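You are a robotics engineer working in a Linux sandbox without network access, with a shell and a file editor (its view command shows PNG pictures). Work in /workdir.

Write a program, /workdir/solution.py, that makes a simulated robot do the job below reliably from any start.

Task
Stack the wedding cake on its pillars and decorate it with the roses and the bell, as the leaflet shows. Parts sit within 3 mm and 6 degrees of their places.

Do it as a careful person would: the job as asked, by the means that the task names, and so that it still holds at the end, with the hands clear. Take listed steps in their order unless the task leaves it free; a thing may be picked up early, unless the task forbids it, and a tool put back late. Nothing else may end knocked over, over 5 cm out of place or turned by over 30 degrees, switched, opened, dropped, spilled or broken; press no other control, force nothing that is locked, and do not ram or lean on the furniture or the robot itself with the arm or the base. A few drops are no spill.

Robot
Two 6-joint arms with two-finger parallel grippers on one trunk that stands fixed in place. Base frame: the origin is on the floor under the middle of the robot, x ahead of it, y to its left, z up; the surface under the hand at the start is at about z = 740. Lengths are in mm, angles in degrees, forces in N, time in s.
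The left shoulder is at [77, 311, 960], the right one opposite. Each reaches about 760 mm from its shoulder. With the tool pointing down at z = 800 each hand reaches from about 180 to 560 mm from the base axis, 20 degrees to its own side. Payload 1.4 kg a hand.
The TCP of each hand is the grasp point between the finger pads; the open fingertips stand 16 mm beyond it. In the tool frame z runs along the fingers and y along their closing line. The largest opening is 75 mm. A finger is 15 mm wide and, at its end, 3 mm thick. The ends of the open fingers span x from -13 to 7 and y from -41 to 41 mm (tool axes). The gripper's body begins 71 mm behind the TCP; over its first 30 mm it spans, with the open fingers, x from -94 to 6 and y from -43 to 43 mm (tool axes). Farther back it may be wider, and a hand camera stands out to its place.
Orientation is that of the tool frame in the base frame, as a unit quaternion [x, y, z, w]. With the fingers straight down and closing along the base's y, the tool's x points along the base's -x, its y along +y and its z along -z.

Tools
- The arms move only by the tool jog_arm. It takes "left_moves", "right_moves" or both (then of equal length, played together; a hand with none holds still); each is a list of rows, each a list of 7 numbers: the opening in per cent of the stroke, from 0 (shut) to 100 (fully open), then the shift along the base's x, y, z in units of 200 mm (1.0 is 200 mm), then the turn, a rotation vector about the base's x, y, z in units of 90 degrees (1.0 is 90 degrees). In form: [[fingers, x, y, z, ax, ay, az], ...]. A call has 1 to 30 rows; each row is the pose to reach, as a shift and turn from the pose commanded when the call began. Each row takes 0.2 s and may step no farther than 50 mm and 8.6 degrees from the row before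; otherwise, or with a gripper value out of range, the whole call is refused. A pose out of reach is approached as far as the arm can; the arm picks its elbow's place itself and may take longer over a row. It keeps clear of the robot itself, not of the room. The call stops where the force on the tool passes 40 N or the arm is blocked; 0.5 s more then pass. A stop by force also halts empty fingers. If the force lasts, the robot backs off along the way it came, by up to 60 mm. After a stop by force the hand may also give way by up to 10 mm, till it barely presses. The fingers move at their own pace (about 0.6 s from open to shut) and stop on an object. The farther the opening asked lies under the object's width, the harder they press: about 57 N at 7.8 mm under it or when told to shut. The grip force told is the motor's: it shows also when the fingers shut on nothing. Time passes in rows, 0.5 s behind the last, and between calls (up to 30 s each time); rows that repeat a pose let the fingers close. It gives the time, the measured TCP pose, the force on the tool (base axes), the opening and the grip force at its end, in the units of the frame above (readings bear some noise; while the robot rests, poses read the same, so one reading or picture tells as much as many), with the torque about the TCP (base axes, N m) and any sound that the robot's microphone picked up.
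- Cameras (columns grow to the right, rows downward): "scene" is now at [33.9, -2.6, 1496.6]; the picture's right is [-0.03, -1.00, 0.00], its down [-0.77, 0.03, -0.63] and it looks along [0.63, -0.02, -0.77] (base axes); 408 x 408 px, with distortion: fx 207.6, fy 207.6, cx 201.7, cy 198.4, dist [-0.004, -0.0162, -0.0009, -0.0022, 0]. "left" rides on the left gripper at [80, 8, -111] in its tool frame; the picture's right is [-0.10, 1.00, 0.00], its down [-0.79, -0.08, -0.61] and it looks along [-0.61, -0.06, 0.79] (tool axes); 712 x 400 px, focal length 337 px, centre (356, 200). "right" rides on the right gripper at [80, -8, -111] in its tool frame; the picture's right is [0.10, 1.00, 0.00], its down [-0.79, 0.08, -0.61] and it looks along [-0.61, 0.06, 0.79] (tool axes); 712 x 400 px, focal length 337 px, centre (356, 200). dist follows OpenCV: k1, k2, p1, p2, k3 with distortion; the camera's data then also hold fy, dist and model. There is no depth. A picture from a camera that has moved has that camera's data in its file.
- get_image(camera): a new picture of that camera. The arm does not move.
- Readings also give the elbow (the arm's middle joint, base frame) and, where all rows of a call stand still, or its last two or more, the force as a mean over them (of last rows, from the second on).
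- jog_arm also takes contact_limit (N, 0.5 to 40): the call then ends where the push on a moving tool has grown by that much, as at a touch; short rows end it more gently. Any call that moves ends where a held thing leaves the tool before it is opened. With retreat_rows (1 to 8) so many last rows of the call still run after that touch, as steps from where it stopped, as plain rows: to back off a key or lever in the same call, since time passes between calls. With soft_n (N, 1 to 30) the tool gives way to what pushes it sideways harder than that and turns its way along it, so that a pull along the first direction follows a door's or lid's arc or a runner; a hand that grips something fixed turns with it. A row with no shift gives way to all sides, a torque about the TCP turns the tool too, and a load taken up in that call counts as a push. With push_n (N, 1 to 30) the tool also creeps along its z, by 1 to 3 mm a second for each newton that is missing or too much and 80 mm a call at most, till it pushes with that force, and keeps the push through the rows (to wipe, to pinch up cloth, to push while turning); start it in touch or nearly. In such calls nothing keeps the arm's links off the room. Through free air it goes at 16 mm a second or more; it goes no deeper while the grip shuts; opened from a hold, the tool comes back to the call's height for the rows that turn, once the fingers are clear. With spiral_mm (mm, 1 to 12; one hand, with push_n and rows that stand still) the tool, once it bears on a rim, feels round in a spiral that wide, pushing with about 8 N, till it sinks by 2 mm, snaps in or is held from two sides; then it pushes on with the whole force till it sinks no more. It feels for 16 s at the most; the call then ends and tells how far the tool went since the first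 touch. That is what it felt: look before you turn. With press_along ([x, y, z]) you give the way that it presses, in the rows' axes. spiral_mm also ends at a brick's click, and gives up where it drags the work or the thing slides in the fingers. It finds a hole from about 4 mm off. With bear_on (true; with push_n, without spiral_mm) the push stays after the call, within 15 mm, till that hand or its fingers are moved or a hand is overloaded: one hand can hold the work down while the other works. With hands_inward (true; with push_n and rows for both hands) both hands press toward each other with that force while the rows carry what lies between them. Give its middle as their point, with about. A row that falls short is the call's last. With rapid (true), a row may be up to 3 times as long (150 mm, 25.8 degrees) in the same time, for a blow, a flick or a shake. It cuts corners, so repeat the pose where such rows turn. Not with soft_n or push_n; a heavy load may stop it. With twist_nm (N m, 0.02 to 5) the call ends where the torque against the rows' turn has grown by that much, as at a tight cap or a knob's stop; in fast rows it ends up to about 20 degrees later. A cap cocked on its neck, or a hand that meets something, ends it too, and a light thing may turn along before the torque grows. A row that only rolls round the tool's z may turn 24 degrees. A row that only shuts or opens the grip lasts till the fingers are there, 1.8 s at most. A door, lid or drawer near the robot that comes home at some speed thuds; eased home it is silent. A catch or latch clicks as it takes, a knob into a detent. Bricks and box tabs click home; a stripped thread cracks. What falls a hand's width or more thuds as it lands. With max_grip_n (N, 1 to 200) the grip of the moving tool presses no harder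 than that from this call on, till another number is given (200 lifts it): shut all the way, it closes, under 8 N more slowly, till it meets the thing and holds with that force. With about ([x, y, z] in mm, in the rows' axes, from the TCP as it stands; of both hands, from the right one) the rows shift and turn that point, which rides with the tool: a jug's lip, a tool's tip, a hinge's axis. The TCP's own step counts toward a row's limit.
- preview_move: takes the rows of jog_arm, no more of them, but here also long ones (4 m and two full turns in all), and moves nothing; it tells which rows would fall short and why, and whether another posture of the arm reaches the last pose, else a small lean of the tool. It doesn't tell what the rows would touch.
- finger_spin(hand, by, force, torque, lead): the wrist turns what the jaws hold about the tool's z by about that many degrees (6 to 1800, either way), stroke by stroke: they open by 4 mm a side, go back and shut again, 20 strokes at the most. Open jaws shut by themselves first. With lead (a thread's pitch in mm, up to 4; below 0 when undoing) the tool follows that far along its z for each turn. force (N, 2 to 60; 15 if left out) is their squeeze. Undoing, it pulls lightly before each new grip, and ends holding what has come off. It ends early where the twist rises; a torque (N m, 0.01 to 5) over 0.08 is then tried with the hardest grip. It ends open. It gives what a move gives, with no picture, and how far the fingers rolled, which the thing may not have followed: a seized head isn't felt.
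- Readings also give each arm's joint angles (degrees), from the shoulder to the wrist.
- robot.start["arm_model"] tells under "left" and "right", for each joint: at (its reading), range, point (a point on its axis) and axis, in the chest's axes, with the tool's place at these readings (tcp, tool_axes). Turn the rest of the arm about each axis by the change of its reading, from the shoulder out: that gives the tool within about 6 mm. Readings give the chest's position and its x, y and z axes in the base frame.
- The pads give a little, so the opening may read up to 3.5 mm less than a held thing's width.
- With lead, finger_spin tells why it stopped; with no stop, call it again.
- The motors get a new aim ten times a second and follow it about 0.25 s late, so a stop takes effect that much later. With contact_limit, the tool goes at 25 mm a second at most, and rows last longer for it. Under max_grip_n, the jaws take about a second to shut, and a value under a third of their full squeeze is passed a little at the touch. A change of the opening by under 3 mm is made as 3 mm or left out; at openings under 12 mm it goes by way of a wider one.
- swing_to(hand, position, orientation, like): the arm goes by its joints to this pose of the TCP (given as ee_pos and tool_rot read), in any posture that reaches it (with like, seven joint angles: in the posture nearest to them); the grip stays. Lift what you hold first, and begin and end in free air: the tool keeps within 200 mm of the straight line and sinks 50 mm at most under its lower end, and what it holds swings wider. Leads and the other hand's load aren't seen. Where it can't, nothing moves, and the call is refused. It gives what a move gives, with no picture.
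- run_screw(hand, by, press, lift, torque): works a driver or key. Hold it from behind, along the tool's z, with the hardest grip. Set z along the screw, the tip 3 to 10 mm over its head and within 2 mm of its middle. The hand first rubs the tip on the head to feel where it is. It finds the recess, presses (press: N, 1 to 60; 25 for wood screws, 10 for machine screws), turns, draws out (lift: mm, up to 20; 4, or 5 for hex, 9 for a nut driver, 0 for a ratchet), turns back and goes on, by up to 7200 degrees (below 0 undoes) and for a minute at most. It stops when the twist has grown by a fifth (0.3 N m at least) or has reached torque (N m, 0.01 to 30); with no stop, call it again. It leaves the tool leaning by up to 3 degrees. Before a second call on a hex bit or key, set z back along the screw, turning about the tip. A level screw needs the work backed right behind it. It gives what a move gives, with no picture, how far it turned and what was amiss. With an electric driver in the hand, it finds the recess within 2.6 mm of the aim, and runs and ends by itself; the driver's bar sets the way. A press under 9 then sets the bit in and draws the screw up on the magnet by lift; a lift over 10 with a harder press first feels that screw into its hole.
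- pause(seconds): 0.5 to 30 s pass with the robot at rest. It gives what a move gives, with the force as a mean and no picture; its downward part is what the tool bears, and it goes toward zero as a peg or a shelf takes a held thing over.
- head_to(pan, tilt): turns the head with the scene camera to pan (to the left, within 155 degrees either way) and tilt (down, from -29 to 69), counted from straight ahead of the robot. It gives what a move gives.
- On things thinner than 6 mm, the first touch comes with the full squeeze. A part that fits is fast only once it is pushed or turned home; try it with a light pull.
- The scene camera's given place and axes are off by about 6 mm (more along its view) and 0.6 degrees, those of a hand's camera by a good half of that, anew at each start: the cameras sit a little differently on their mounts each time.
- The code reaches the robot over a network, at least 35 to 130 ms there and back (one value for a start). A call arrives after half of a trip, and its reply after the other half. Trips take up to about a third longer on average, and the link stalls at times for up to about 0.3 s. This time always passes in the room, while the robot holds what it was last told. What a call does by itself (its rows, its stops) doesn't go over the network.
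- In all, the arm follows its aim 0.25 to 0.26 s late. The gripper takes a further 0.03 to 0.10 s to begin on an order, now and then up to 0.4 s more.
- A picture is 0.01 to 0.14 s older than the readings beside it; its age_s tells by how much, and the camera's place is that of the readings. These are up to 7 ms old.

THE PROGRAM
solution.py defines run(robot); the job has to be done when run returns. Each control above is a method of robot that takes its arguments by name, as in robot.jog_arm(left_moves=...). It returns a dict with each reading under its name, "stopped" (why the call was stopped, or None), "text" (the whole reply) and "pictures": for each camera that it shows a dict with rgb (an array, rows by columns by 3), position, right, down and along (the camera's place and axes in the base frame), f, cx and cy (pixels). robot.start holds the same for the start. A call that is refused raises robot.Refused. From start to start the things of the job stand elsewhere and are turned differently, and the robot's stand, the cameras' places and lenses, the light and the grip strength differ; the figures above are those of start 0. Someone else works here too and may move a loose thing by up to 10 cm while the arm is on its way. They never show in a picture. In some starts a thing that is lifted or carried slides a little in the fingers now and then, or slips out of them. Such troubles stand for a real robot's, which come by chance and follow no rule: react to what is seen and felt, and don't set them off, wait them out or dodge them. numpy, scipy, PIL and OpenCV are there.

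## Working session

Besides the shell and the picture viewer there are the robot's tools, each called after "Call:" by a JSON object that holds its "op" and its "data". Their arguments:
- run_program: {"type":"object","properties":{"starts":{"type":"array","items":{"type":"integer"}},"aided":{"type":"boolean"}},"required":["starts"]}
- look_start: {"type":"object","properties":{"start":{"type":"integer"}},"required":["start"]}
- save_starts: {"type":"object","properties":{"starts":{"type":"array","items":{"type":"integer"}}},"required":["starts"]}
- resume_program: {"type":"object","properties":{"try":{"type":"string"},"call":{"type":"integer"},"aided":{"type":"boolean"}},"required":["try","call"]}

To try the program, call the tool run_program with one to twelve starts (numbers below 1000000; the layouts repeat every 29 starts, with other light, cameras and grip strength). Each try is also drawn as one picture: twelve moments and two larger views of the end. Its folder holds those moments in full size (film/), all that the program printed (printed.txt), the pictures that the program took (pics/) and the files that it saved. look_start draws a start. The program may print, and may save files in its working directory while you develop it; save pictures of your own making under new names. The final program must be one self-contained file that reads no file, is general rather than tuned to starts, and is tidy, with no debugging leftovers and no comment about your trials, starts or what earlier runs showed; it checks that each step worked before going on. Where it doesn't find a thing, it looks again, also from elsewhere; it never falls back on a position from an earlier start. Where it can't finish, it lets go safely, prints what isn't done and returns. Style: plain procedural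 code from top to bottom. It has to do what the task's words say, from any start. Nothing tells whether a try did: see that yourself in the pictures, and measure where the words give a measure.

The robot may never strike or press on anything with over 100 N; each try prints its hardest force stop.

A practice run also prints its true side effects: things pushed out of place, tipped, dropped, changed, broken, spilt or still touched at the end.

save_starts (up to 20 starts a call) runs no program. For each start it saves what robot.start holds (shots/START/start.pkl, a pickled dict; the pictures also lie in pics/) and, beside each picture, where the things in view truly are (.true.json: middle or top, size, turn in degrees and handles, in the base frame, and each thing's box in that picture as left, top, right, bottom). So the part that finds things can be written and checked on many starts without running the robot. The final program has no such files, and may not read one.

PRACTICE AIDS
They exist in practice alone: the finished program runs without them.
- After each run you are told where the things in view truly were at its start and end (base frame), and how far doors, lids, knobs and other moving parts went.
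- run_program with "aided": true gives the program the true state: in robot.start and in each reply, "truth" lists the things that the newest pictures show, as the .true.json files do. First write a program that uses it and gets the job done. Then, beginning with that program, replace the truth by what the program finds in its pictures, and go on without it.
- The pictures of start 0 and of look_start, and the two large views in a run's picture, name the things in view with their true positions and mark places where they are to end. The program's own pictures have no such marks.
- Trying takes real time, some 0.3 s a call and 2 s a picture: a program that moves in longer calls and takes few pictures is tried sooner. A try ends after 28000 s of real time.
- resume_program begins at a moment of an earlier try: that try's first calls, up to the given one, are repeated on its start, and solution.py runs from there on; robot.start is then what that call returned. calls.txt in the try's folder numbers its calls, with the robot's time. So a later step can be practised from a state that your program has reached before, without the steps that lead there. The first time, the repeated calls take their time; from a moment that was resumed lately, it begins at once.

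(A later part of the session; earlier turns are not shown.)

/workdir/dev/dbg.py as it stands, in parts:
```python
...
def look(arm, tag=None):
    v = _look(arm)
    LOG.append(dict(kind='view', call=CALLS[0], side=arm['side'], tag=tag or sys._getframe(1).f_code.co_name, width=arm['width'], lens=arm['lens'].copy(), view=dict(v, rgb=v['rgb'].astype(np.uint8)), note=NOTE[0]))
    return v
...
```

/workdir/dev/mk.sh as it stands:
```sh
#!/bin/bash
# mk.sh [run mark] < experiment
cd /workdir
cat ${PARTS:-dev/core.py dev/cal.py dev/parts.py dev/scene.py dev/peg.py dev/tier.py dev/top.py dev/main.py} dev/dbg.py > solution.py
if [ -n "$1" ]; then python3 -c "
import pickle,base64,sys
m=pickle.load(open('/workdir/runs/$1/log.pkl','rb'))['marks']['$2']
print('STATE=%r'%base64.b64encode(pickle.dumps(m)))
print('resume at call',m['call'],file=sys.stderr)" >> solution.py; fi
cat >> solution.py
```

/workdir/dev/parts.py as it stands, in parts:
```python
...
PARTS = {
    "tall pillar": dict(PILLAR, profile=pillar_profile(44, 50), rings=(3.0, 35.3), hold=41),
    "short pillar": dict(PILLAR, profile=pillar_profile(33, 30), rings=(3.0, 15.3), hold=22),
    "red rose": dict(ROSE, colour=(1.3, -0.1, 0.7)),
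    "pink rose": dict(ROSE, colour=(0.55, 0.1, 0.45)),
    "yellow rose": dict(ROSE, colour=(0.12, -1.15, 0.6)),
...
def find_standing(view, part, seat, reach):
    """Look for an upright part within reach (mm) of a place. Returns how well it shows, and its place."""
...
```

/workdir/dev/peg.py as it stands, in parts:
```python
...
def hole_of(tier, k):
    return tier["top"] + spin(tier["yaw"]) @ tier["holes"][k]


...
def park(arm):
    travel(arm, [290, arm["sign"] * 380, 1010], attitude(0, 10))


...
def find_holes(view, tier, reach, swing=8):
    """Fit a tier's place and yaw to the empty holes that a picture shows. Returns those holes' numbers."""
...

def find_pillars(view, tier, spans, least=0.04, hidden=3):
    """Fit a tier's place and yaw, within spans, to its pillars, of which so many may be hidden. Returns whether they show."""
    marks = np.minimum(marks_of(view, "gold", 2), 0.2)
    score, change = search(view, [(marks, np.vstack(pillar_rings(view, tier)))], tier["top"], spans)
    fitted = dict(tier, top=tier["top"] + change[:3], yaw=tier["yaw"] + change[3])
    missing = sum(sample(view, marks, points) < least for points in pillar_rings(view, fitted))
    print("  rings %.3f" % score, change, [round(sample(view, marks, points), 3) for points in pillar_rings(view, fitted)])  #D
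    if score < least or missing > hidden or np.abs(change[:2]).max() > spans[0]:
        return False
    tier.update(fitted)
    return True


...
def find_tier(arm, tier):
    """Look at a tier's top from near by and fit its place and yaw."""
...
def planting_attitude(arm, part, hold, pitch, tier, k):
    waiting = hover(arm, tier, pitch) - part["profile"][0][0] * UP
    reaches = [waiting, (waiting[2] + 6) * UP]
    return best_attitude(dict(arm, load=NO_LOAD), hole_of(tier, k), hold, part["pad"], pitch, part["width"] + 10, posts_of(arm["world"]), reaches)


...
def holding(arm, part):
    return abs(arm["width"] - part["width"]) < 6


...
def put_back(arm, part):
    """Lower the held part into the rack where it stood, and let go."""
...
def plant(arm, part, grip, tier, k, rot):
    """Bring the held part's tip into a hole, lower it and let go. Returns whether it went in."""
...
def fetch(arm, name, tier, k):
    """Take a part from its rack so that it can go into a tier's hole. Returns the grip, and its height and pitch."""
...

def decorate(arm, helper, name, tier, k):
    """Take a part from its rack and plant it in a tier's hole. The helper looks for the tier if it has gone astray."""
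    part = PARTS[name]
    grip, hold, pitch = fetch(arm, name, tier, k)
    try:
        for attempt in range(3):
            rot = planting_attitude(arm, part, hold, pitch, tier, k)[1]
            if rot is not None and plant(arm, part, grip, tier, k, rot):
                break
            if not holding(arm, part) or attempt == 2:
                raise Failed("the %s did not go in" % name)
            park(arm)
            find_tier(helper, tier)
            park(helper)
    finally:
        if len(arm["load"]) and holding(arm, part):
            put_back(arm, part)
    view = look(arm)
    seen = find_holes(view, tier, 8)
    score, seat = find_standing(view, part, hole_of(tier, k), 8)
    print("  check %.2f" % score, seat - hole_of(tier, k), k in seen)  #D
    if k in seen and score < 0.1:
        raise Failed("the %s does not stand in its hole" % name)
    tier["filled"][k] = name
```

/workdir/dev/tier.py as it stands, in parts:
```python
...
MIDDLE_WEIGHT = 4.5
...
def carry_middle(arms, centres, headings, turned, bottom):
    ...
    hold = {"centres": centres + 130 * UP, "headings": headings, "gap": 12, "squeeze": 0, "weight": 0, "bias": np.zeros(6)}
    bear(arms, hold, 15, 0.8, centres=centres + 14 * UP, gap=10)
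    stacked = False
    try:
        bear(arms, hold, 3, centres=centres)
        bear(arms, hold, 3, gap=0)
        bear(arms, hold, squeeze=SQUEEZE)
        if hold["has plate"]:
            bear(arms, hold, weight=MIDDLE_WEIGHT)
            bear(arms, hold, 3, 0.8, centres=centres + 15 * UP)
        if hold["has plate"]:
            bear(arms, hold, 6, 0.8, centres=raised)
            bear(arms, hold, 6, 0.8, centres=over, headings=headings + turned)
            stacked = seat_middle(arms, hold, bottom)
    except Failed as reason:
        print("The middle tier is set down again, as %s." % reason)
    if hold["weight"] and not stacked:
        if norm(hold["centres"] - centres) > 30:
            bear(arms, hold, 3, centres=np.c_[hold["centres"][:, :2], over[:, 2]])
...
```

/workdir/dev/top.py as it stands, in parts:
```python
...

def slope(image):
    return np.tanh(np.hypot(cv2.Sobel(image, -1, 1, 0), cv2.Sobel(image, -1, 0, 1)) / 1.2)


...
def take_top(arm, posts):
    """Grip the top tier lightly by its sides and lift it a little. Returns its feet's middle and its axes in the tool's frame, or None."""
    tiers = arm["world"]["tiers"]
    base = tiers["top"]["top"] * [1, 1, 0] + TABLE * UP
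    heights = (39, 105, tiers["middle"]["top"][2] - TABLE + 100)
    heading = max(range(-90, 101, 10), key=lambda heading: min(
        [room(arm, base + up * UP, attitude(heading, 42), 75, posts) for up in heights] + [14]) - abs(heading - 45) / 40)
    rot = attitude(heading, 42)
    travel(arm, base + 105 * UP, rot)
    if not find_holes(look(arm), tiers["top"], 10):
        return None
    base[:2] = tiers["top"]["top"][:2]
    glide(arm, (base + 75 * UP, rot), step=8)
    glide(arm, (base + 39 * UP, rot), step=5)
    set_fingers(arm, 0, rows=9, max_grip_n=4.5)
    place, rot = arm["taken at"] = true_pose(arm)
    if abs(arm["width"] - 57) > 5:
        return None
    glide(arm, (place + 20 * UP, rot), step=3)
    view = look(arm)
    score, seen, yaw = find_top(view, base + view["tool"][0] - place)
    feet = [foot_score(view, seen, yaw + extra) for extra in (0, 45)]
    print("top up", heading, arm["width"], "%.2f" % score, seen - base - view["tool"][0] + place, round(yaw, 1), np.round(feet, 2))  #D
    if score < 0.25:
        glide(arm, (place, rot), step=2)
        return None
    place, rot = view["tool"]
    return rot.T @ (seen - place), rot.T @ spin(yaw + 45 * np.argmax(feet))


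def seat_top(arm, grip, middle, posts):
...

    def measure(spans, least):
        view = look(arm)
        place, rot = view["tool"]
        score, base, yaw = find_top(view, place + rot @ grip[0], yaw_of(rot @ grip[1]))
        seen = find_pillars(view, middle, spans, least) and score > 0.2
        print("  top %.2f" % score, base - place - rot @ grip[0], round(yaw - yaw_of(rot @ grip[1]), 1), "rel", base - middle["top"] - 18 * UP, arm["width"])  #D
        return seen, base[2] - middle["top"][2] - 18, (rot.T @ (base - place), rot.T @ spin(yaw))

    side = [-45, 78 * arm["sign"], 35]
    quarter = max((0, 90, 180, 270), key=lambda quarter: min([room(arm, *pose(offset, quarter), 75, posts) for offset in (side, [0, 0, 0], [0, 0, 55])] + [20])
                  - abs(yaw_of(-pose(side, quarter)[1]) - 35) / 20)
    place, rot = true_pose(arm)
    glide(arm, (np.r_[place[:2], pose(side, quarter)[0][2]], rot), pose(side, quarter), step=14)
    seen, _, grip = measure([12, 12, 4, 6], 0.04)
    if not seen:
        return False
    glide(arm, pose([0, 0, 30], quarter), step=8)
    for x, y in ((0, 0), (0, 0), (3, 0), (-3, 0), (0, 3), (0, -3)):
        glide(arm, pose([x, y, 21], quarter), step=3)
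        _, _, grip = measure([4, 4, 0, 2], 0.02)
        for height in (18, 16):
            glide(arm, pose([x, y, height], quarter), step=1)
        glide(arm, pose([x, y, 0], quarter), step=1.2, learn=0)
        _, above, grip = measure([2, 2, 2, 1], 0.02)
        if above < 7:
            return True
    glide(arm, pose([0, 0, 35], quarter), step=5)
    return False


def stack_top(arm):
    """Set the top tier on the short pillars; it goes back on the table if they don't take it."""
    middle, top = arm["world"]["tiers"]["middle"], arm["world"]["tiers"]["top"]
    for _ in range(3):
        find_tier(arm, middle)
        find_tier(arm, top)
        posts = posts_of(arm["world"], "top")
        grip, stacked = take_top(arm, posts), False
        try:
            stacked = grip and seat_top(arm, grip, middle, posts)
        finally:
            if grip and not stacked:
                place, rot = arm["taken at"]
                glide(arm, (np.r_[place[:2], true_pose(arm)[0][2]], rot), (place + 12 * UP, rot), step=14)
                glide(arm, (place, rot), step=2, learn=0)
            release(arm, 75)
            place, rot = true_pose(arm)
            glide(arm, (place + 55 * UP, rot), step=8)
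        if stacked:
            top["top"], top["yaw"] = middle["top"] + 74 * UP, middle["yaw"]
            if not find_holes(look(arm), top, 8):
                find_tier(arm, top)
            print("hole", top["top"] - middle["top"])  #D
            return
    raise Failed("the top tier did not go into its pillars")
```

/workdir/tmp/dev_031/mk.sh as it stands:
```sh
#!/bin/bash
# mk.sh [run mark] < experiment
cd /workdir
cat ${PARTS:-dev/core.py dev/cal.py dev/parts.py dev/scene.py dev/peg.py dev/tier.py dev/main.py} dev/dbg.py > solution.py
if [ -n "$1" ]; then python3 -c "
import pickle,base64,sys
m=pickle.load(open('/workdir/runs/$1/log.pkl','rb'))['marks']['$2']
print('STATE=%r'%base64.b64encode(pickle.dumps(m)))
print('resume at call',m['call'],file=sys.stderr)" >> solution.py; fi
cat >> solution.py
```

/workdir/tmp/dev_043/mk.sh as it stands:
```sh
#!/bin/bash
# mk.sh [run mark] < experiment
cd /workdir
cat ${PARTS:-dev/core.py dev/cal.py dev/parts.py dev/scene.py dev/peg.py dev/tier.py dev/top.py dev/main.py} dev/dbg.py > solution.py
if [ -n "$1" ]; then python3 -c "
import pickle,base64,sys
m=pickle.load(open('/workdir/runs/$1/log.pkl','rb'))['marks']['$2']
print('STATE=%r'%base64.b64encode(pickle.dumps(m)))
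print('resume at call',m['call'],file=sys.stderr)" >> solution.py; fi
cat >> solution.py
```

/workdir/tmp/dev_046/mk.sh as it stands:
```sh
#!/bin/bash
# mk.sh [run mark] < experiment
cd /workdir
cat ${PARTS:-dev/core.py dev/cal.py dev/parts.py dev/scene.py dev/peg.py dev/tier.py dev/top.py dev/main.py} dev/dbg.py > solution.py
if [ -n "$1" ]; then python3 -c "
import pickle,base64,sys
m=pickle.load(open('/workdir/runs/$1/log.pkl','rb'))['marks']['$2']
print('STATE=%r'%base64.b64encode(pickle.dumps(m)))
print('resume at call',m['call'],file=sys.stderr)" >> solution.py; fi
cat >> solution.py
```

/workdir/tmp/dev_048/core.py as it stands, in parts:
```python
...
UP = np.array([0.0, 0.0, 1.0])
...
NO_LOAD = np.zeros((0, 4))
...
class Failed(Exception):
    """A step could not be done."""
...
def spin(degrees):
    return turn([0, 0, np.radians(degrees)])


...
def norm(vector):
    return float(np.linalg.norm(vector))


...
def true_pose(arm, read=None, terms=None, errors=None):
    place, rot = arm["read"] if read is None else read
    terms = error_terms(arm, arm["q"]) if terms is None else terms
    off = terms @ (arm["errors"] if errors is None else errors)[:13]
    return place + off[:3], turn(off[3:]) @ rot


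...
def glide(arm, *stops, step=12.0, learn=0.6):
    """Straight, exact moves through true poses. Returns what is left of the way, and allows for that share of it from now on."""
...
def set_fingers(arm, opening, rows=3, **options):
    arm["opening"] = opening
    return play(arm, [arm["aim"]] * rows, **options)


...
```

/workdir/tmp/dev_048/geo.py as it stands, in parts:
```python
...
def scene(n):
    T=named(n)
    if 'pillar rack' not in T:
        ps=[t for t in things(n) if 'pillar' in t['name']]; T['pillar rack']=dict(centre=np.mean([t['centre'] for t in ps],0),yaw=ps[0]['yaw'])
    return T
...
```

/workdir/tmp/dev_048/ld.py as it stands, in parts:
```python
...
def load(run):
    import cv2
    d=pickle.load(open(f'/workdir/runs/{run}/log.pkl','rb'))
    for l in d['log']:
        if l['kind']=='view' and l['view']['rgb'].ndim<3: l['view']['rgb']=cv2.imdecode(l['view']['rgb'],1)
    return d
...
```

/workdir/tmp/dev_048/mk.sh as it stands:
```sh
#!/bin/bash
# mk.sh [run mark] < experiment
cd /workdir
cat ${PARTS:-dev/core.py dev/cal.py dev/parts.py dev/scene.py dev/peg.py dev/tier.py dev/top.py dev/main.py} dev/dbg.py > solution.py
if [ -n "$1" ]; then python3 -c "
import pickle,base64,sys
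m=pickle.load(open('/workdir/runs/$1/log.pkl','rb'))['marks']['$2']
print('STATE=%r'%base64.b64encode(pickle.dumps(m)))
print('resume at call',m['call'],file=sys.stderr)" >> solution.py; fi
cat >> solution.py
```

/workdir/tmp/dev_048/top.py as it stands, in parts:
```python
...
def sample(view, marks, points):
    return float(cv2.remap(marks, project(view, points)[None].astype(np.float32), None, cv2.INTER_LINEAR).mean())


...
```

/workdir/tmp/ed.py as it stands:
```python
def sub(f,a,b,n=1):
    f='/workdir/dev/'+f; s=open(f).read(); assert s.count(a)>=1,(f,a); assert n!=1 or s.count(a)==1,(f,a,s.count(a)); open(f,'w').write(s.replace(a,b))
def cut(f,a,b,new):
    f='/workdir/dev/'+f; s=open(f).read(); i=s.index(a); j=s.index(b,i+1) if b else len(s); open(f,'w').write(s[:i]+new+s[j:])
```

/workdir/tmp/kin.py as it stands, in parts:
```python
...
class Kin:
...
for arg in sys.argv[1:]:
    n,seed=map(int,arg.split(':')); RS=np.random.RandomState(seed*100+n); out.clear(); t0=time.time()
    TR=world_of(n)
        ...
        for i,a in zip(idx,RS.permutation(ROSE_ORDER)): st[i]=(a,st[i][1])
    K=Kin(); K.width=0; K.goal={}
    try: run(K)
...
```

View /workdir/tmp/m.png

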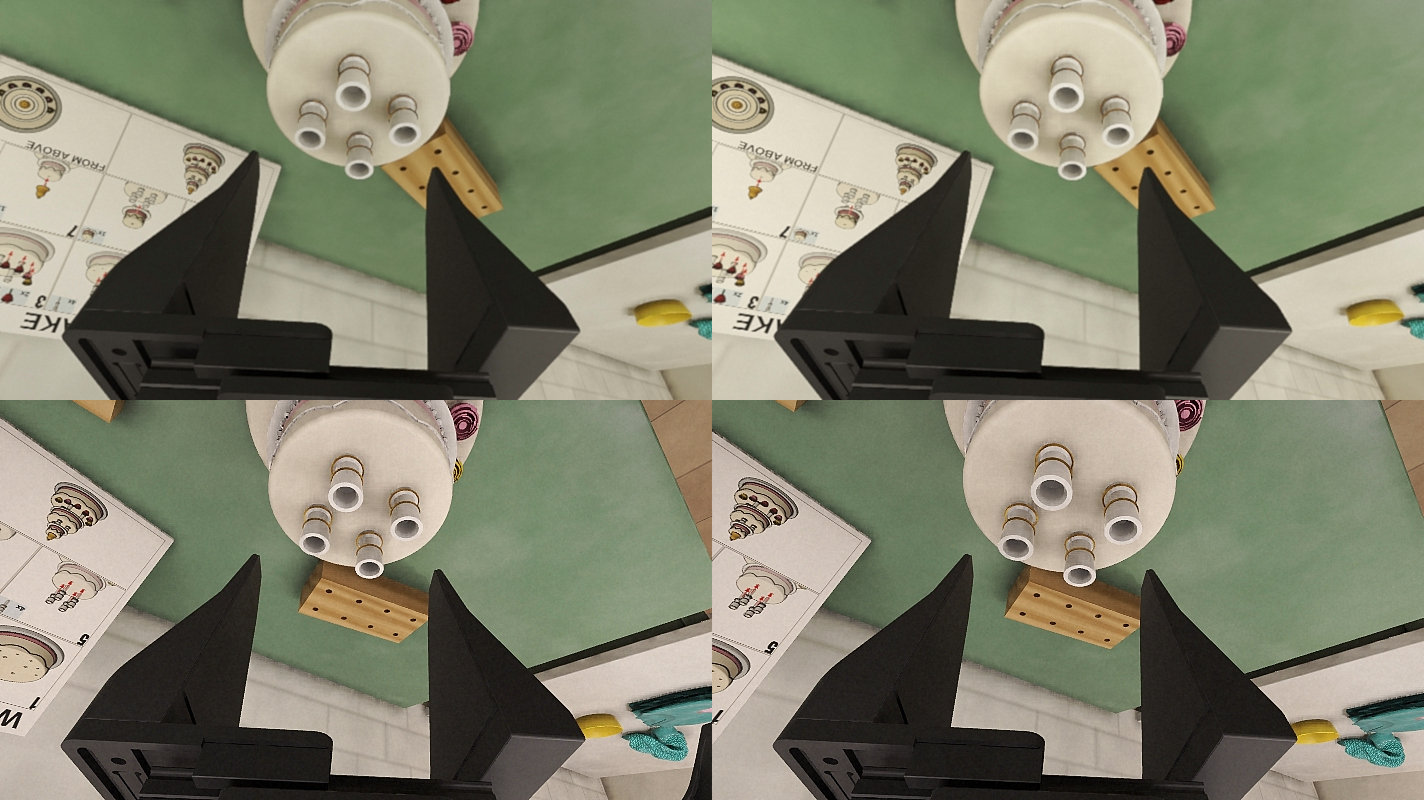

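```bash
cd /workdir; python3 - <<'E'
exec(open('/workdir/tmp/ed.py').read())
sub('peg.py','def find_pillars(view, tier, spans, least=0.04, hidden=3):','def find_pillars(view, tier, spans, hidden=3):')
sub('peg.py','missing = sum(sample(view, marks, points) < least for','missing = sum(sample(view, marks, points) < score / 2 for')
sub('peg.py','if score < least or missing','if score < 0.028 or missing')
sub('top.py','def measure(spans, least):','def measure(spans):')
sub('top.py','seen = find_pillars(view, middle, spans, least) and score > 0.2','seen = find_pillars(view, middle, spans) and score > 0.2')
sub('top.py','measure([12, 12, 4, 6], 0.04)','measure([12, 12, 4, 6])')
sub('top.py','measure([4, 4, 0, 2], 0.02)','measure([6, 6, 0, 2])')
sub('top.py','measure([2, 2, 2, 1], 0.02)','measure([4, 4, 2, 1])')
s=open('/workdir/tmp/kin.py').read()
s=s.replace("n,seed=map(int,arg.split(':'));","n,seed=map(int,arg.split(':')[:2]);")
s=s.replace("    K=Kin(); K.width=0","    if arg.count(':')>1: TR['tiers'][arg.split(':')[2]]['top'][:2]+=95*spin(int(arg.split(':')[3]))[:2,0]\n    K=Kin(); K.width=0")
open('/workdir/tmp/kin.py','w').write(s)
E
cat > tmp/f2.py <<'E'
exec(open('/workdir/tmp/w.py').read())
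import builtins
np.set_printoptions(suppress=True,precision=3,linewidth=200)
got=[]
def print(*a,**k): got.append(a)
RS=np.random.RandomState(0)
for run in ['050_start%d'%n for n in (34,37,36,44,45,48)]:
    d=load(run); m=d['marks']['shorts']; c=m['call']; W=m['state']['W']
    V=[dict(l['view'],rgb=l['view']['rgb'].astype(np.float32)) for l in d['log'] if l['kind']=='view' and l['call']>c]
    res=[]
    t=dict(W['tiers']['middle']); res.append(find_pillars(V[0],t,[22,22,4,23],1))
    false=0; sc=[]
    for i in range(24):
        t2=dict(t,top=t['top']+RS.uniform(32,100)*spin(RS.uniform(0,360))[:,0])
        ok=find_pillars(V[0],t2,[22,22,4,23],1); sc.append(float(got[-1][0].split()[1])); false+=ok and norm(t2['top']-t['top'])>5
    builtins.print(run,res,false,np.sort(sc)[::3])
E
python3 tmp/f2.py; (timeout 450 python3 tmp/kin.py 4:0:bottom:0 11:0:bottom:315 4:0:bottom:90 1:0:bottom:225 > tmp/k0.txt 2>&1 &  timeout 450 python3 tmp/kin.py 10:0:bottom:0 6:0:bottom:45 8:0:bottom:135 6:0:bottom:315 > tmp/k1.txt 2>&1; wait); cut -c1-250 tmp/k0.txt tmp/k1.txt
```

```text
050_start34 [True] 0 [0.006 0.02  0.04  0.041 0.043 0.069 0.078 0.131]
050_start37 [True] 0 [0.007 0.02  0.021 0.022 0.027 0.038 0.039 0.041]
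050_start36 [True] 0 [0.006 0.022 0.027 0.03  0.031 0.032 0.036 0.051]
050_start44 [True] 0 [0.006 0.017 0.018 0.021 0.022 0.025 0.035 0.036]
050_start45 [True] 0 [0.004 0.013 0.016 0.018 0.02  0.021 0.022 0.024]
050_start48 [True] 0 [0.005 0.01  0.015 0.016 0.019 0.02  0.029 0.03 ]
4:0:bottom:0 2.5/51 2.5/48 2.5/42 2.5/36 2.5/39 2.5/51 2.5/21 2.5/15 2.5/15 2.5/18 2.4/57 2.5/54 2.5/51 2.5/48 2.5/48 | 22.8 ['plant', 'decorate'] 235 3348
     cradle ((7.5), array([-54., 106.]), (-24.0), (10.0))
Traceback (most recent call last):
  File "/workdir/tmp/kin.py", line 81, in <module>
    builtins.print(arg,' '.join('%s/%s'%(p[p.index('room')+1],p[p.index('pitch')+1]) for p in plans),'|',K.worst[0],K.worst[1][2:],round(time.time()-t0),K.rows)
                                                                                                                    ~~~~~~~^^^
IndexError: tuple index out of range
10:0:bottom:0 2.5/48 2.5/45 2.5/42 2.5/33 2.5/36 2.5/36 2.5/18 2.5/15 2.5/15 2.5/21 2.5/54 2.5/51 2.5/48 2.5/42 2.5/48 | 18.1 ['plant', 'decorate'] 216 3114
     cradle ((7.0), array([-86.,  70.]), (15.0), (10.0))
6:0:bottom:45 0.9/57 2.5/39 2.5/33 2.5/27 2.5/30 0.3/36 2.5/12 2.5/6 2.5/6 2.5/6 2.5/39 2.5/30 2.5/24 2.5/21 2.5/39 | 15.1 ['take', 'fetch'] 170 2929
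     cradle ((-9.0), array([-90.,  42.]), (57.0), (3.0))
8:0:bottom:135 2.5/21 2.5/15 2.5/12 2.5/9 2.2/15 1.8/6 2.5/6 2.5/6 2.5/6 2.5/6 | 12.1 ['plant', 'decorate'] 56 1632
     cradle ((-9.13017258229489), array([-86.,  46.]), (27.0), (-3.1301725822948896))
     Stopped, as the hands have no room to take the middle tier. Not done: middle tier, short pillars, top tier, bell.
```

```bash
cd /workdir; cat runs/*/dbg.txt | grep -E "^(TEXT|STOP)" | sed 's/^TEXT [0-9]* //; s/[0-9][0-9.]*/N/g' | sort | uniq -c | sort -rn | cut -c1-260 | head -20; grep -l -i -E "slip|slid|left the|leaves" runs/*/calls.txt runs/*/printed.txt 2>/dev/null | head; head -5 runs/050_start37/calls.txt; for r in runs/050_*; do echo $r $(grep -c "^plan" $r/dbg.txt) $(grep -c "start.*touch" $r/dbg.txt) $(grep -c "rest" $r/dbg.txt) $(grep "  check" $r/dbg.txt | awk '{print $2}' | sort | head -2); done; grep -h "  held" runs/050_*/dbg.txt | awk '{print $2}' | sort | head -5
```

```text
     24 
      2 STOP stopped in row N (right hand): the arm was blocked (hand on something outside); the commanded pose is now the measured one
runs/010_start0/printed.txt
1 1.2 s head_to
2 3.6 s jog_arm
3 5.9 s jog_arm
4 6.0 s get_image
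5 7.3 s jog_arm
runs/050_start34 15 15 15 0.24 0.28
runs/050_start36 15 18 15 0.15 0.21
runs/050_start37 15 18 15 0.23 0.25
runs/050_start44 15 17 15 0.16 0.19
runs/050_start45 15 15 15 0.27 0.32
runs/050_start48 15 15 15 0.23 0.24
0.19
0.20
0.24
0.25
0.26
```

```bash
cd /workdir; grep -i -E "slip|slid|left the|leaves" runs/010_start0/printed.txt | cut -c1-400 | head; grep -h -A7 -B3 "touch" runs/050_start36/dbg.txt | grep -E "plan|touch|rest" | cut -c1-150 | head -60
```

```text
STOP left stopped in row 10 (left hand): the held thing left the tool; the commanded pose is now the measured one
  start [-1.43  0.22  7.38] touch [ -0.     0.56 -14.39]
  rest [ 0.8  -0.71  0.72]
plan tall pillar 2 room 2.5 hold 41 pitch 21 [-12]
  start [-1.3   0.68  5.68] touch [ -1.29   0.19 -12.35]
  rest [-0.44  1.26  1.49]
plan tall pillar 0 room 2.5 hold 41 pitch 21 [0]
  start [-1.05 -0.12  5.68] touch [ 0.09 -0.19 -2.17]
  start [-0.93  0.96  4.59] touch [-0.51  0.38 -2.43]
  start [-1.76  0.05  3.34] touch [ -2.13   0.68 -15.86]
  rest [-1.66  1.9   2.69]
plan tall pillar 3 room 2.5 hold 41 pitch 15 [-6]
  start [-1.17  0.5   5.4 ] touch [ -1.72   0.01 -15.22]
  rest [-1.29  1.33  0.93]
  start [-0.37 -1.15  4.7 ] touch [ -1.42   1.22 -14.53]
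  rest [-2.04  1.01  1.86]
plan pink rose 5 room 2.5 hold 17 pitch 6 [8]
  start [-0.59  2.42  0.84] touch [ -2.36   0.22 -13.37]
  rest [-0.83 -1.13  1.8 ]
plan red rose 6 room 2.5 hold 17 pitch 6 [-7]
  start [-1.25 -0.94  3.05] touch [0.68 0.61 0.67]
  start [-1.63 -0.46  5.25] touch [ -0.27   0.09 -12.5 ]
  rest [-1.19 -0.66  4.74]
plan red rose 7 room 2.5 hold 17 pitch 6 [8]
  start [-0.51  0.13  2.3 ] touch [ -1.04  -0.7  -13.86]
  rest [-1.3  -1.09  1.69]
plan pink rose 8 room 2.5 hold 17 pitch 6 [-8]
  start [-0.97  2.72  3.39] touch [ -0.95   0.66 -13.25]
  rest [-1.45 -0.6   1.93]
plan yellow rose 9 room 2.5 hold 17 pitch 6 [0]
  start [-2.16 -0.15  1.74] touch [  0.75  -0.15 -15.03]
  rest [0.78 1.22 0.47]
  start [0.17 0.43 4.02] touch [ -1.37   0.2  -15.5 ]
  rest [-0.89  1.16  2.08]
plan short pillar 2 room 2.5 hold 22 pitch 27 [-13]
  start [-0.94 -0.27  2.77] touch [ -1.61   0.22 -14.07]
  rest [0.02 1.66 1.68]
plan short pillar 0 room 2.5 hold 22 pitch 27 [0]
  start [-0.72  0.11  5.  ] touch [ -2.01  -0.09 -13.63]
  rest [-0.08  0.82  1.49]
plan short pillar 3 room 2.5 hold 22 pitch 21 [-6]
  start [-1.36  0.99  3.45] touch [ -2.08   0.49 -13.66]
  rest [-1.41  1.39  3.27]
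  start [-1.27  0.52  3.58] touch [ -0.44   0.33 -15.33]
  rest [-0.16  0.02  1.65]
```

```bash
cd /workdir; grep -n -B12 -A6 "left the tool" runs/010_start0/printed.txt | cut -c1-220; ls runs/010_start0
```

```text
8- left true [344.  311.4 840.4] lag [-1.  -0.6 -0.3] [ 0.3 -0.4 -0.3] F [-5.6 -5.6  2.2] w 75.0 q [-28.  52.  95.  80.  31. -53.]
9- left true [344.8 308.1 792.3] lag [-0.7  1.1  1.7] [ 0.2 -0.1 -0. ] F [-1.6 -0.8  0.4] w 75.0 q [-27.  59.  94.  73.  30. -52.]
10- left true [344.  307.5 782. ] lag [-1.4  0.4  1.3] [ 0.1  0.  -0. ] F [-1.7 -0.3  0.8] w 75.0 q [-27.  61.  94.  72.  30. -52.]
11-tip [347.18 305.94 741.38]
12- left true [348.4 264.3 778.9] lag [-0.8  1.1 -1.6] [ 0.1  0.3 -0. ] F [ 1.6  1.9 -1.4] w 75.0 q [-20.  57. 102.  58.  26. -41.]
13-tip [351.36 262.84 738.35]
14-{'name': 'middle tier', 'centre': [357.0, 212.0, 773.0], 'size': [144.0, 144.0, 66.0], 'yaw': -93.0, 'tilt': 0, 'foot_top_z': [740.0, 806.0]}
15-MARK in 41
16- left true [348.8 266.8 797.7] lag [-0.1  0.1 -3.4] [ 0.9 -0.9 -0.7] F [ 0.4 -0.5 -0.8] w 75.0 q [-22.  60.  97.  72.  23. -53.]
17-{'name': 'middle tier', 'centre': [357.0, 207.0, 778.0], 'size': [144.0, 144.0, 66.0], 'yaw': -94.0, 'tilt': 8, 'foot_top_z': [735.0, 821.0]}
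18- left true [347.9 267.  796.8] lag [-1.   0.3 -4.3] [ 0.7 -0.9 -0.6] F [-0.3 -1.3 -0.1] w 52.1 q [-22.  60.  97.  72.  23. -54.]
19-{'name': 'middle tier', 'centre': [357.0, 204.0, 780.0], 'size': [144.0, 144.0, 66.0], 'yaw': -93.0, 'tilt': 14, 'foot_top_z': [730.0, 830.0]}
20:STOP left stopped in row 10 (left hand): the held thing left the tool; the commanded pose is now the measured one
21- left true [347.  268.3 832.2] lag [0. 0. 0.] [0. 0. 0.] F [-2.5 -2.1  1.5] w 31.1 q [-22.  54.  98.  77.  24. -54.]
22-{'name': 'middle tier', 'centre': [360.0, 192.0, 800.0], 'size': [144.0, 144.0, 66.0], 'yaw': -93.0, 'tilt': 38, 'foot_top_z': [725.0, 876.0]}
23-Traceback (most recent call last):
24-  File "<frozen runpy>", line 203, in _run_module_as_main
25-  File "<frozen runpy>", line 88, in _run_code
calls.txt
film.png
log.pkl
printed.txt
solution.py
```

```bash
cd /workdir; python3 - <<'E'
exec(open('/workdir/tmp/ed.py').read())
cut('peg.py','def decorate',None,'''def stands(arm, part, tier, k):
    """Whether a part that was let go shows in its hole, or at least hides it."""
    view = look(arm)
    empty = find_holes(view, tier, 8)
    score, seat = find_standing(view, part, hole_of(tier, k), 8)  #D
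    print("  check %.2f" % score, seat - hole_of(tier, k), k in empty)  #D
    return k not in empty or find_standing(view, part, hole_of(tier, k), 8)[0] > 0.1


def decorate(arm, helper, name, tier, k):
    """Take a part from its rack and plant it in a tier's hole. The helper looks for the tier if it has gone astray."""
    part = PARTS[name]
    for _ in range(2):
        grip, hold, pitch = fetch(arm, name, tier, k)
        try:
            for _ in range(3):
                rot = planting_attitude(arm, part, hold, pitch, tier, k)[1]
                if rot is None:
                    break
                if plant(arm, part, grip, tier, k, rot) and stands(arm, part, tier, k):
                    tier["filled"][k] = name
                    return
                if not holding(arm, part):
                    break
                park(arm)
                find_tier(helper, tier)
                park(helper)
        finally:
            if len(arm["load"]) and holding(arm, part):
                put_back(arm, part)
        arm["load"], arm["world"]["stock"][arm["side"]] = NO_LOAD, []
    raise Failed("the %s did not go in" % name)
''')
sub('top.py','''    if abs(arm["width"] - 57) > 5:
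        return None
    glide(arm, (place + 20 * UP, rot), step=3)
''','''    if not holding(arm, TOP_TIER):
        return None
    glide(arm, (place + 20 * UP, rot), step=3)
    if not holding(arm, TOP_TIER):
        return None
''')
sub('top.py','''def slope(image):''','''TOP_TIER = {"width": 57, "force": 4.5}


def slope(image):''')
sub('top.py','max_grip_n=4.5','max_grip_n=TOP_TIER["force"]')
sub('top.py','and score > 0.2\n','and score > 0.2 and holding(arm, TOP_TIER)\n')
sub('top.py','''        _, _, grip = measure([6, 6, 0, 2])
''','''        _, _, grip = measure([6, 6, 0, 2])
        if not holding(arm, TOP_TIER):
            break
''')
sub('top.py','''            if grip and not stacked:''','''            if grip and not stacked and holding(arm, TOP_TIER):''')
E
sed -n '/^def take_top/,$p' dev/top.py; grep -h "  top \|top up" runs/050_*/dbg.txt | awk '{print $NF}' | tr '\n' ' '
```

```text
def take_top(arm, posts):
    """Grip the top tier lightly by its sides and lift it a little. Returns its feet's middle and its axes in the tool's frame, or None."""
    tiers = arm["world"]["tiers"]
    base = tiers["top"]["top"] * [1, 1, 0] + TABLE * UP
    heights = (39, 105, tiers["middle"]["top"][2] - TABLE + 100)
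    heading = max(range(-90, 101, 10), key=lambda heading: min(
        [room(arm, base + up * UP, attitude(heading, 42), 75, posts) for up in heights] + [14]) - abs(heading - 45) / 40)
    rot = attitude(heading, 42)
    travel(arm, base + 105 * UP, rot)
    if not find_holes(look(arm), tiers["top"], 10):
        return None
    base[:2] = tiers["top"]["top"][:2]
    glide(arm, (base + 75 * UP, rot), step=8)
    glide(arm, (base + 39 * UP, rot), step=5)
    set_fingers(arm, 0, rows=9, max_grip_n=TOP_TIER["force"])
    place, rot = arm["taken at"] = true_pose(arm)
    if not holding(arm, TOP_TIER):
        return None
    glide(arm, (place + 20 * UP, rot), step=3)
    if not holding(arm, TOP_TIER):
        return None
    view = look(arm)
    score, seen, yaw = find_top(view, base + view["tool"][0] - place)
    feet = [foot_score(view, seen, yaw + extra) for extra in (0, 45)]
    print("top up", heading, arm["width"], "%.2f" % score, seen - base - view["tool"][0] + place, round(yaw, 1), np.round(feet, 2))  #D
    if score < 0.25:
        glide(arm, (place, rot), step=2)
        return None
    place, rot = view["tool"]
    return rot.T @ (seen - place), rot.T @ spin(yaw + 45 * np.argmax(feet))


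def seat_top(arm, grip, middle, posts):
    """Lower the held top tier's feet into the short pillars. Returns whether they went in."""
    def pose(offset, quarter):
        axes = spin(middle["yaw"] + quarter) @ grip[1].T
        return middle["top"] + 18 * UP + spin(yaw_of(-axes)) @ offset - axes @ grip[0], axes

    def measure(spans):
        view = look(arm)
        place, rot = view["tool"]
        score, base, yaw = find_top(view, place + rot @ grip[0], yaw_of(rot @ grip[1]))
        seen = find_pillars(view, middle, spans) and score > 0.2 and holding(arm, TOP_TIER)
        print("  top %.2f" % score, base - place - rot @ grip[0], round(yaw - yaw_of(rot @ grip[1]), 1), "rel", base - middle["top"] - 18 * UP, arm["width"])  #D
        return seen, base[2] - middle["top"][2] - 18, (rot.T @ (base - place), rot.T @ spin(yaw))

    side = [-45, 78 * arm["sign"], 35]
    quarter = max((0, 90, 180, 270), key=lambda quarter: min([room(arm, *pose(offset, quarter), 75, posts) for offset in (side, [0, 0, 0], [0, 0, 55])] + [20])
                  - abs(yaw_of(-pose(side, quarter)[1]) - 35) / 20)
    place, rot = true_pose(arm)
    glide(arm, (np.r_[place[:2], pose(side, quarter)[0][2]], rot), pose(side, quarter), step=14)
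    seen, _, grip = measure([12, 12, 4, 6])
    if not seen:
        return False
    glide(arm, pose([0, 0, 30], quarter), step=8)
    for x, y in ((0, 0), (0, 0), (3, 0), (-3, 0), (0, 3), (0, -3)):
        glide(arm, pose([x, y, 21], quarter), step=3)
        _, _, grip = measure([6, 6, 0, 2])
        if not holding(arm, TOP_TIER):
            break
        for height in (18, 16):
            glide(arm, pose([x, y, height], quarter), step=1)
        glide(arm, pose([x, y, 0], quarter), step=1.2, learn=0)
        _, above, grip = measure([4, 4, 2, 1])
        if above < 7:
            return True
    glide(arm, pose([0, 0, 35], quarter), step=5)
    return False


def stack_top(arm):
    """Set the top tier on the short pillars; it goes back on the table if they don't take it."""
    middle, top = arm["world"]["tiers"]["middle"], arm["world"]["tiers"]["top"]
    for _ in range(3):
        find_tier(arm, middle)
        find_tier(arm, top)
        posts = posts_of(arm["world"], "top")
        grip, stacked = take_top(arm, posts), False
        try:
            stacked = grip and seat_top(arm, grip, middle, posts)
        finally:
            if grip and not stacked and holding(arm, TOP_TIER):
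                place, rot = arm["taken at"]
                glide(arm, (np.r_[place[:2], true_pose(arm)[0][2]], rot), (place + 12 * UP, rot), step=14)
                glide(arm, (place, rot), step=2, learn=0)
            release(arm, 75)
            place, rot = true_pose(arm)
            glide(arm, (place + 55 * UP, rot), step=8)
        if stacked:
            top["top"], top["yaw"] = middle["top"] + 74 * UP, middle["yaw"]
            if not find_holes(look(arm), top, 8):
                find_tier(arm, top)
            print("hole", top["top"] - middle["top"])  #D
            return
    raise Failed("the top tier did not go into its pillars")
0.23] 55.4 55.4 55.4 0.97] 56.4 56.4 56.4 0.84] 55.4 55.4 55.4 ] 55.5 55.5 55.5 0.14] 55.5 55.5 55.5 0.66] 56.4 56.4 56.4 
```

```bash
cd /workdir; grep -h "top up" runs/04[4-9]_*/dbg.txt runs/050_*/dbg.txt | cut -c1-120; dev/mk.sh <<'E'
ONCE=set()
def once(k):
    if k in ONCE: return False
    ONCE.add(k); print('> inject',k); return True
_glide,_plant,_bear,_seat=glide,plant,bear,seat_middle
def glide(arm,*stops,**k):
    f=sys._getframe(1)
    if f.f_code.co_name=='take' and len(arm['load']) and once('slip '+f.f_locals['name'][-4:]):
        p,r=true_pose(arm); _glide(arm,(p+12*UP,r),learn=0); set_fingers(arm,40,rows=4)
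        out=_glide(arm,*stops,**k); set_fingers(arm,0,rows=5); return out
    if f.f_code.co_name=='take_top' and k.get('step')==3 and once('slip top'):
        p,r=true_pose(arm); _glide(arm,(p+8*UP,r),step=3); set_fingers(arm,75,rows=4)
    return _glide(arm,*stops,**k)
N=[0]
def plant(arm,part,grip,tier,k,rot):
    if tier['name']=='bottom' and len(tier['filled'])==2 and N[0]<3:
        N[0]+=1; print('> inject miss'); return False
    return _plant(arm,part,grip,tier,k,rot)
def bear(arms,hold,*a,**k):
    if k.get('weight') and once('blocked'): _bear(arms,hold,squeeze=3.6,**k)
    return _bear(arms,hold,*a,**k)
def seat_middle(arms,hold,bottom):
    return False if once('no seat') else _seat(arms,hold,bottom)
E
```

```text
top up 50 54.6 0.48 [ 1.73  4.13 -2.73] -3.6 [0.97 0.14]
top up 20 56.4 0.57 [ 3.03  2.28 -2.45] 3.0 [0.92 0.17]
top up 40 55.5 0.55 [ 0.79  2.66 -1.17] -15.8 [0.95 0.18]
top up 40 55.0 0.49 [ 0.72  2.82 -1.78] -2.5 [0.98 0.21]
top up 40 55.4 0.54 [-0.22  2.13 -1.44] -1.6 [0.97 0.22]
top up 40 55.4 0.51 [ 1.54  2.81 -1.27] 11.3 [0.97 0.27]
top up 40 56.4 0.59 [ 0.64  1.61 -1.25] 16.8 [0.98 0.27]
top up 40 56.3 0.59 [ 1.63  1.77 -2.86] 3.8 [0.92 0.12]
top up 50 55.2 0.41 [ 1.54  2.83 -2.43] -1.2 [0.93 0.14]
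top up 50 56.2 0.51 [-1.68 -0.31 -0.44] 14.3 [0.95 0.22]
top up 40 54.6 0.49 [-0.54  0.12 -1.21] -3.3 [0.98 0.18]
top up 40 55.4 0.55 [ 1.4   1.86 -0.99] 12.3 [0.95 0.23]
top up 40 56.4 0.60 [-0.33  0.84 -0.4 ] 19.6 [0.19 0.97]
top up 40 55.4 0.53 [-0.15  0.88 -1.04] 17.9 [0.35 0.84]
top up 50 55.5 0.49 [-0.58 -0.11 -0.65] -17.6 [0.85 0.2 ]
top up 40 55.5 0.54 [ 1.32  1.79 -0.94] -14.0 [0.97 0.14]
top up 50 56.4 0.52 [-0.01  2.13 -0.11] -20.5 [0.2  0.66]
```

Call:
{"op": "run_program", "data": {"starts": [38], "aided": true}}

```text
start 38: the program ran to its end; ended at 1331 s after 631 calls; force stops 0; side effects: none; picture: runs/051_start38/film.png
truly, at the start (base frame, mm): bottom tier middle [393.0, -56.0, 778.0], turned -100.0 degrees; middle tier middle [348.0, 203.0, 773.0], turned -86.0 degrees; top tier middle [353.0, -261.0, 768.0], turned -86.0 degrees; bell topper middle [501.0, -448.0, 778.0], turned -86.0 degrees; tall pillar middle [536.0, 306.0, 793.0], turned -75.0 degrees; short pillar middle [484.0, 292.0, 788.0], turned -75.0 degrees; tall pillar middle [550.0, 256.0, 793.0], turned -75.0 degrees; short pillar middle [498.0, 242.0, 788.0], turned -75.0 degrees; tall pillar middle [564.0, 206.0, 793.0], turned -75.0 degrees; short pillar middle [511.0, 192.0, 788.0], turned -75.0 degrees; tall pillar middle [577.0, 156.0, 793.0], turned -75.0 degrees; short pillar middle [525.0, 142.0, 788.0], turned -75.0 degrees; rose pick middle [552.0, -324.0, 770.0], turned -86.0 degrees; rose pick middle [497.0, -389.0, 770.0], turned -86.0 degrees; rose pick middle [487.0, -269.0, 770.0], turned -86.0 degrees; rose pick middle [556.0, -384.0, 770.0], turned -86.0 degrees
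truly, at the end (base frame, mm): bottom tier middle [393.0, -56.0, 778.0], turned -100.0 degrees; middle tier middle [394.0, -55.0, 888.0], turned -100.0 degrees; top tier middle [394.0, -56.0, 967.0], turned -100.0 degrees; bell topper middle [394.0, -56.0, 1003.0], turned -32.0 degrees; short pillar middle [377.0, -31.0, 919.0], turned -106.0 degrees; tall pillar middle [356.0, -82.0, 820.0], turned -115.0 degrees; short pillar middle [369.0, -73.0, 919.0], turned -122.0 degrees; short pillar middle [419.0, -38.0, 919.0], turned -106.0 degrees; tall pillar middle [420.0, -93.0, 820.0], turned -108.0 degrees; short pillar middle [411.0, -80.0, 919.0], turned -104.0 degrees; rose pick middle [393.0, 24.0, 817.0], turned -47.0 degrees; rose pick middle [330.0, -106.0, 817.0], turned -40.0 degrees; rose pick middle [313.0, -65.0, 817.0], turned -95.0 degrees; rose pick middle [321.0, -21.0, 817.0], turned -41.0 degrees; rose pick middle [351.0, 11.0, 817.0], turned 55.0 degrees; rose pick middle [366.0, -131.0, 817.0], turned -53.0 degrees
> inject slip llar
> inject miss
> inject miss
> inject miss
> inject slip rose
> inject blocked
> inject no seat
> inject slip top
> inject slip bell
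```

```bash
cd /workdir; grep -n -A14 "inject blocked" runs/051_start38/dbg.txt | cut -c1-150;  grep -n -A12 "inject slip top" runs/051_start38/dbg.txt | cut -c1-150; grep -n -A8 "inject slip llar\|inject slip bell" runs/051_start38/dbg.txt | cut -c1-150
```

```text
197:> inject blocked
198-  bear [-0.4  1.7  0.7] [ 0.3  0.2 -0.4] gap -0.8 lag [29, 72]
199-  bear [0.4 2.  1.3] [ 0.3 -0.2 -0.5] gap -0.8 lag [29, 68]
200-  bear [2.1 2.5 2.2] [ 0.3 -0.4 -0.7] gap -0.9 lag [28, 69]
201-  bear [1.8 0.6 0.8] [-1.7  0.2  0.2] gap -0.6 lag [30, 58]
202-  bear [-0.1 -2.4  0.6] [ 2.7 -1.1  0.4] gap -0.5 lag [35, 45]
203-> inject no seat
204-  bear [-0.7  1.  -0.3] [-1.2  0.8  0.8] gap -0.7 lag [34, 46]
205-  bear [-2.   1.7  0. ] [-1.9  0.9  0.5] gap -0.8 lag [27, 54]
206-  bear [-0.5  0.2 -0.6] [-0.6  0.3 -0.6] gap -0.9 lag [29, 60]
207-  bear [-0.4 -0.5 -0.2] [ 0.4 -0.1 -0.5] gap -1.2 lag [29, 64]
208-  bear [ 0.2 -0.9 -0.8] [ 0.9  0.2 -0.5] gap -1.0 lag [27, 45]
209-  bear [ 1.1 -0.4 -0.5] [ 0.9 -0.   0.1] gap -0.6 lag [2, 6]
210-  bear [ 0.7 -0.1 -0.4] [0.7 0.2 1.1] gap 8.2 lag [4, 4]
211-  bear [ 0.1 -0.8 -2.2] [ 1.8 -0.2  0.7] gap 11.7 lag [3, 5]
292:> inject slip top
293-  rings 0.050 [-0.6   0.12  0.86  0.  ] [0.057, 0.048, 0.047, 0.047]
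294-find middle True [407.79 -54.4  921.56] -9.7
295-  rings 0.059 [ 0.24  0.84 -0.86  0.13] [0.062, 0.055, 0.064, 0.054]
296-find middle True [408.03 -53.56 920.69] -9.6
297-find top [0] [ 366.03 -261.52  795.96] 0.0
298-find top [0] [ 365.91 -261.38  795.96] 0.0
299-top up 40 55.4 0.55 [ 1.94  2.76 -3.44] 4.1 [0.94 0.12]
300-  rings 0.070 [ 1.06 -0.13  0.57 -0.6 ] [0.067, 0.049, 0.091, 0.072]
301-  top 0.45 [ 0.21 -0.01  0.48] 0.1 rel [ -6.72 -88.52  32.02] 55.4
302-  rings 0.069 [-0.8   1.39  0.   -0.02] [0.115, 0.035, -0.001, 0.126]
303-  top 0.47 [0.34 0.01 0.52] -0.9 rel [ 1.43 -1.4  20.64] 55.4
304-  rings 0.083 [ 1.54  1.41 -1.54  1.11] [0.104, -0.001, 0.114, 0.116]
27:> inject slip llar
28-  took 0.0 [17.38 -0.   35.19]
29-  tiers ['bottom'] (0.6176807880401611, array([396.42, -61.81, 740.  ]))
30-  tiers ['middle'] (0.7490695714950562, array([352.15, 200.12, 740.  ]))
31-  tiers ['top'] (0.7520442605018616, array([ 357.12, -270.16,  740.  ]))
32-survey {'bottom': array([396.42, -61.81]), 'middle': array([352.15, 200.12]), 'top': array([ 357.12, -270.16])}
33-  stock short pillar 0.82 [505. 252. 790.]
34-  stock short pillar 0.82 [492. 302. 790.]
35-  stock short pillar 0.80 [518. 203. 790.]
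--
311:> inject slip bell
312-  took 0.0 [ 7.85 -0.   27.05]
313-  tiers ['bottom', 'middle', 'top'] (0.6366844773292542, array([397.41, -61.59, 740.  ]))
314-survey {'bottom': array([397.41, -61.59])}
315-  stock bell 0.74 [ 515. -450.  770.]
316-  seats [array([ 515., -450.,  770.])]
317-plan bell 0 room 2.5 hold 19 pitch 33 [-18]
318-  stand 0.58 [ 514.44 -451.09  770.  ]
319-  stand 0.56 [ 513.58 -450.58  770.  ]
```

```bash
cd /workdir; python3 - <<'E'
exec(open('/workdir/tmp/ed.py').read())
sub('tier.py','''            bear(arms, hold, weight=MIDDLE_WEIGHT)
            bear(arms, hold, 3, 0.8, centres=centres + 15 * UP)
''','''            bear(arms, hold, 3, 0.8, centres=centres + 15 * UP, weight=MIDDLE_WEIGHT)
''')
E
cat > dev/clean.sh <<'E'
#!/bin/bash
cd /workdir
cat dev/core.py dev/cal.py dev/parts.py dev/scene.py dev/peg.py dev/tier.py dev/top.py dev/main.py | grep -v '#D$' > ${1:-tmp/final.py}
E
chmod +x dev/clean.sh; dev/clean.sh; wc tmp/final.py; awk 'length>140' tmp/final.py | wc -l; awk 'length>120' tmp/final.py | wc -l; cat > tmp/lint.py <<'E'
import ast,sys,builtins
src=open(sys.argv[1]).read(); tree=ast.parse(src)
top={}
for n in tree.body:
    if isinstance(n,(ast.FunctionDef,ast.ClassDef)): top[n.name]=n
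    elif isinstance(n,ast.Assign):
        for t in ast.walk(n.targets[0]):
            if isinstance(t,ast.Name): top[t.id]=n
    elif isinstance(n,(ast.Import,ast.ImportFrom)):
        for a in n.names: top[a.asname or a.name]=n
loads={n.id for n in ast.walk(tree) if isinstance(n,ast.Name) and isinstance(n.ctx,ast.Load)}
print('unused globals',[k for k in top if k not in loads])
for f in tree.body:
    if isinstance(f,ast.FunctionDef):
        st={n.id for n in ast.walk(f) if isinstance(n,ast.Name) and isinstance(n.ctx,ast.Store)}|{a.arg for a in ast.walk(f) if isinstance(a,ast.arg)}|{n.name for n in ast.walk(f) if isinstance(n,(ast.FunctionDef,ast.ExceptHandler)) and n is not f and n.name}
        ld={n.id for n in ast.walk(f) if isinstance(n,ast.Name) and isinstance(n.ctx,ast.Load)}
        if st-ld-{'_'}: print(f.name,'unused',st-ld-{'_'})
        und=ld-st-set(top)-set(dir(builtins))
        if und: print(f.name,'UNDEFINED',und)
        sh=st&set(top)
        if sh: print(f.name,'shadows',sh)
        if not ast.get_docstring(f) and f.end_lineno-f.lineno>4: print(f.name,'no doc')
import re,collections
keys=collections.Counter(re.findall(r'"([a-z_ ]+)"',src)); print('single keys',[k for k,v in keys.items() if v==1])
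E
python3 tmp/lint.py tmp/final.py
```

```text
 1390  9098 68845 tmp/final.py
11
57
unused globals ['minimize', 'run']
new_arm no doc
take_reading no doc
stencil no doc
cradle shadows {'gap'}
bear shadows {'gap'}
run no doc
single keys ['arm_model', 'chest position', 'axis', 'point', 'tool_axes', '_ee_pos', '_tool_rot', '_joint angles', '_width', '_force', '_moves', 'fell short', 'edge', 'marks', 'fy', 'dist', 'the hands have no room to take the middle tier', 'the middle tier did not go into its pillars', 'the top tier did not go into its pillars', 'the cake was not found']
```

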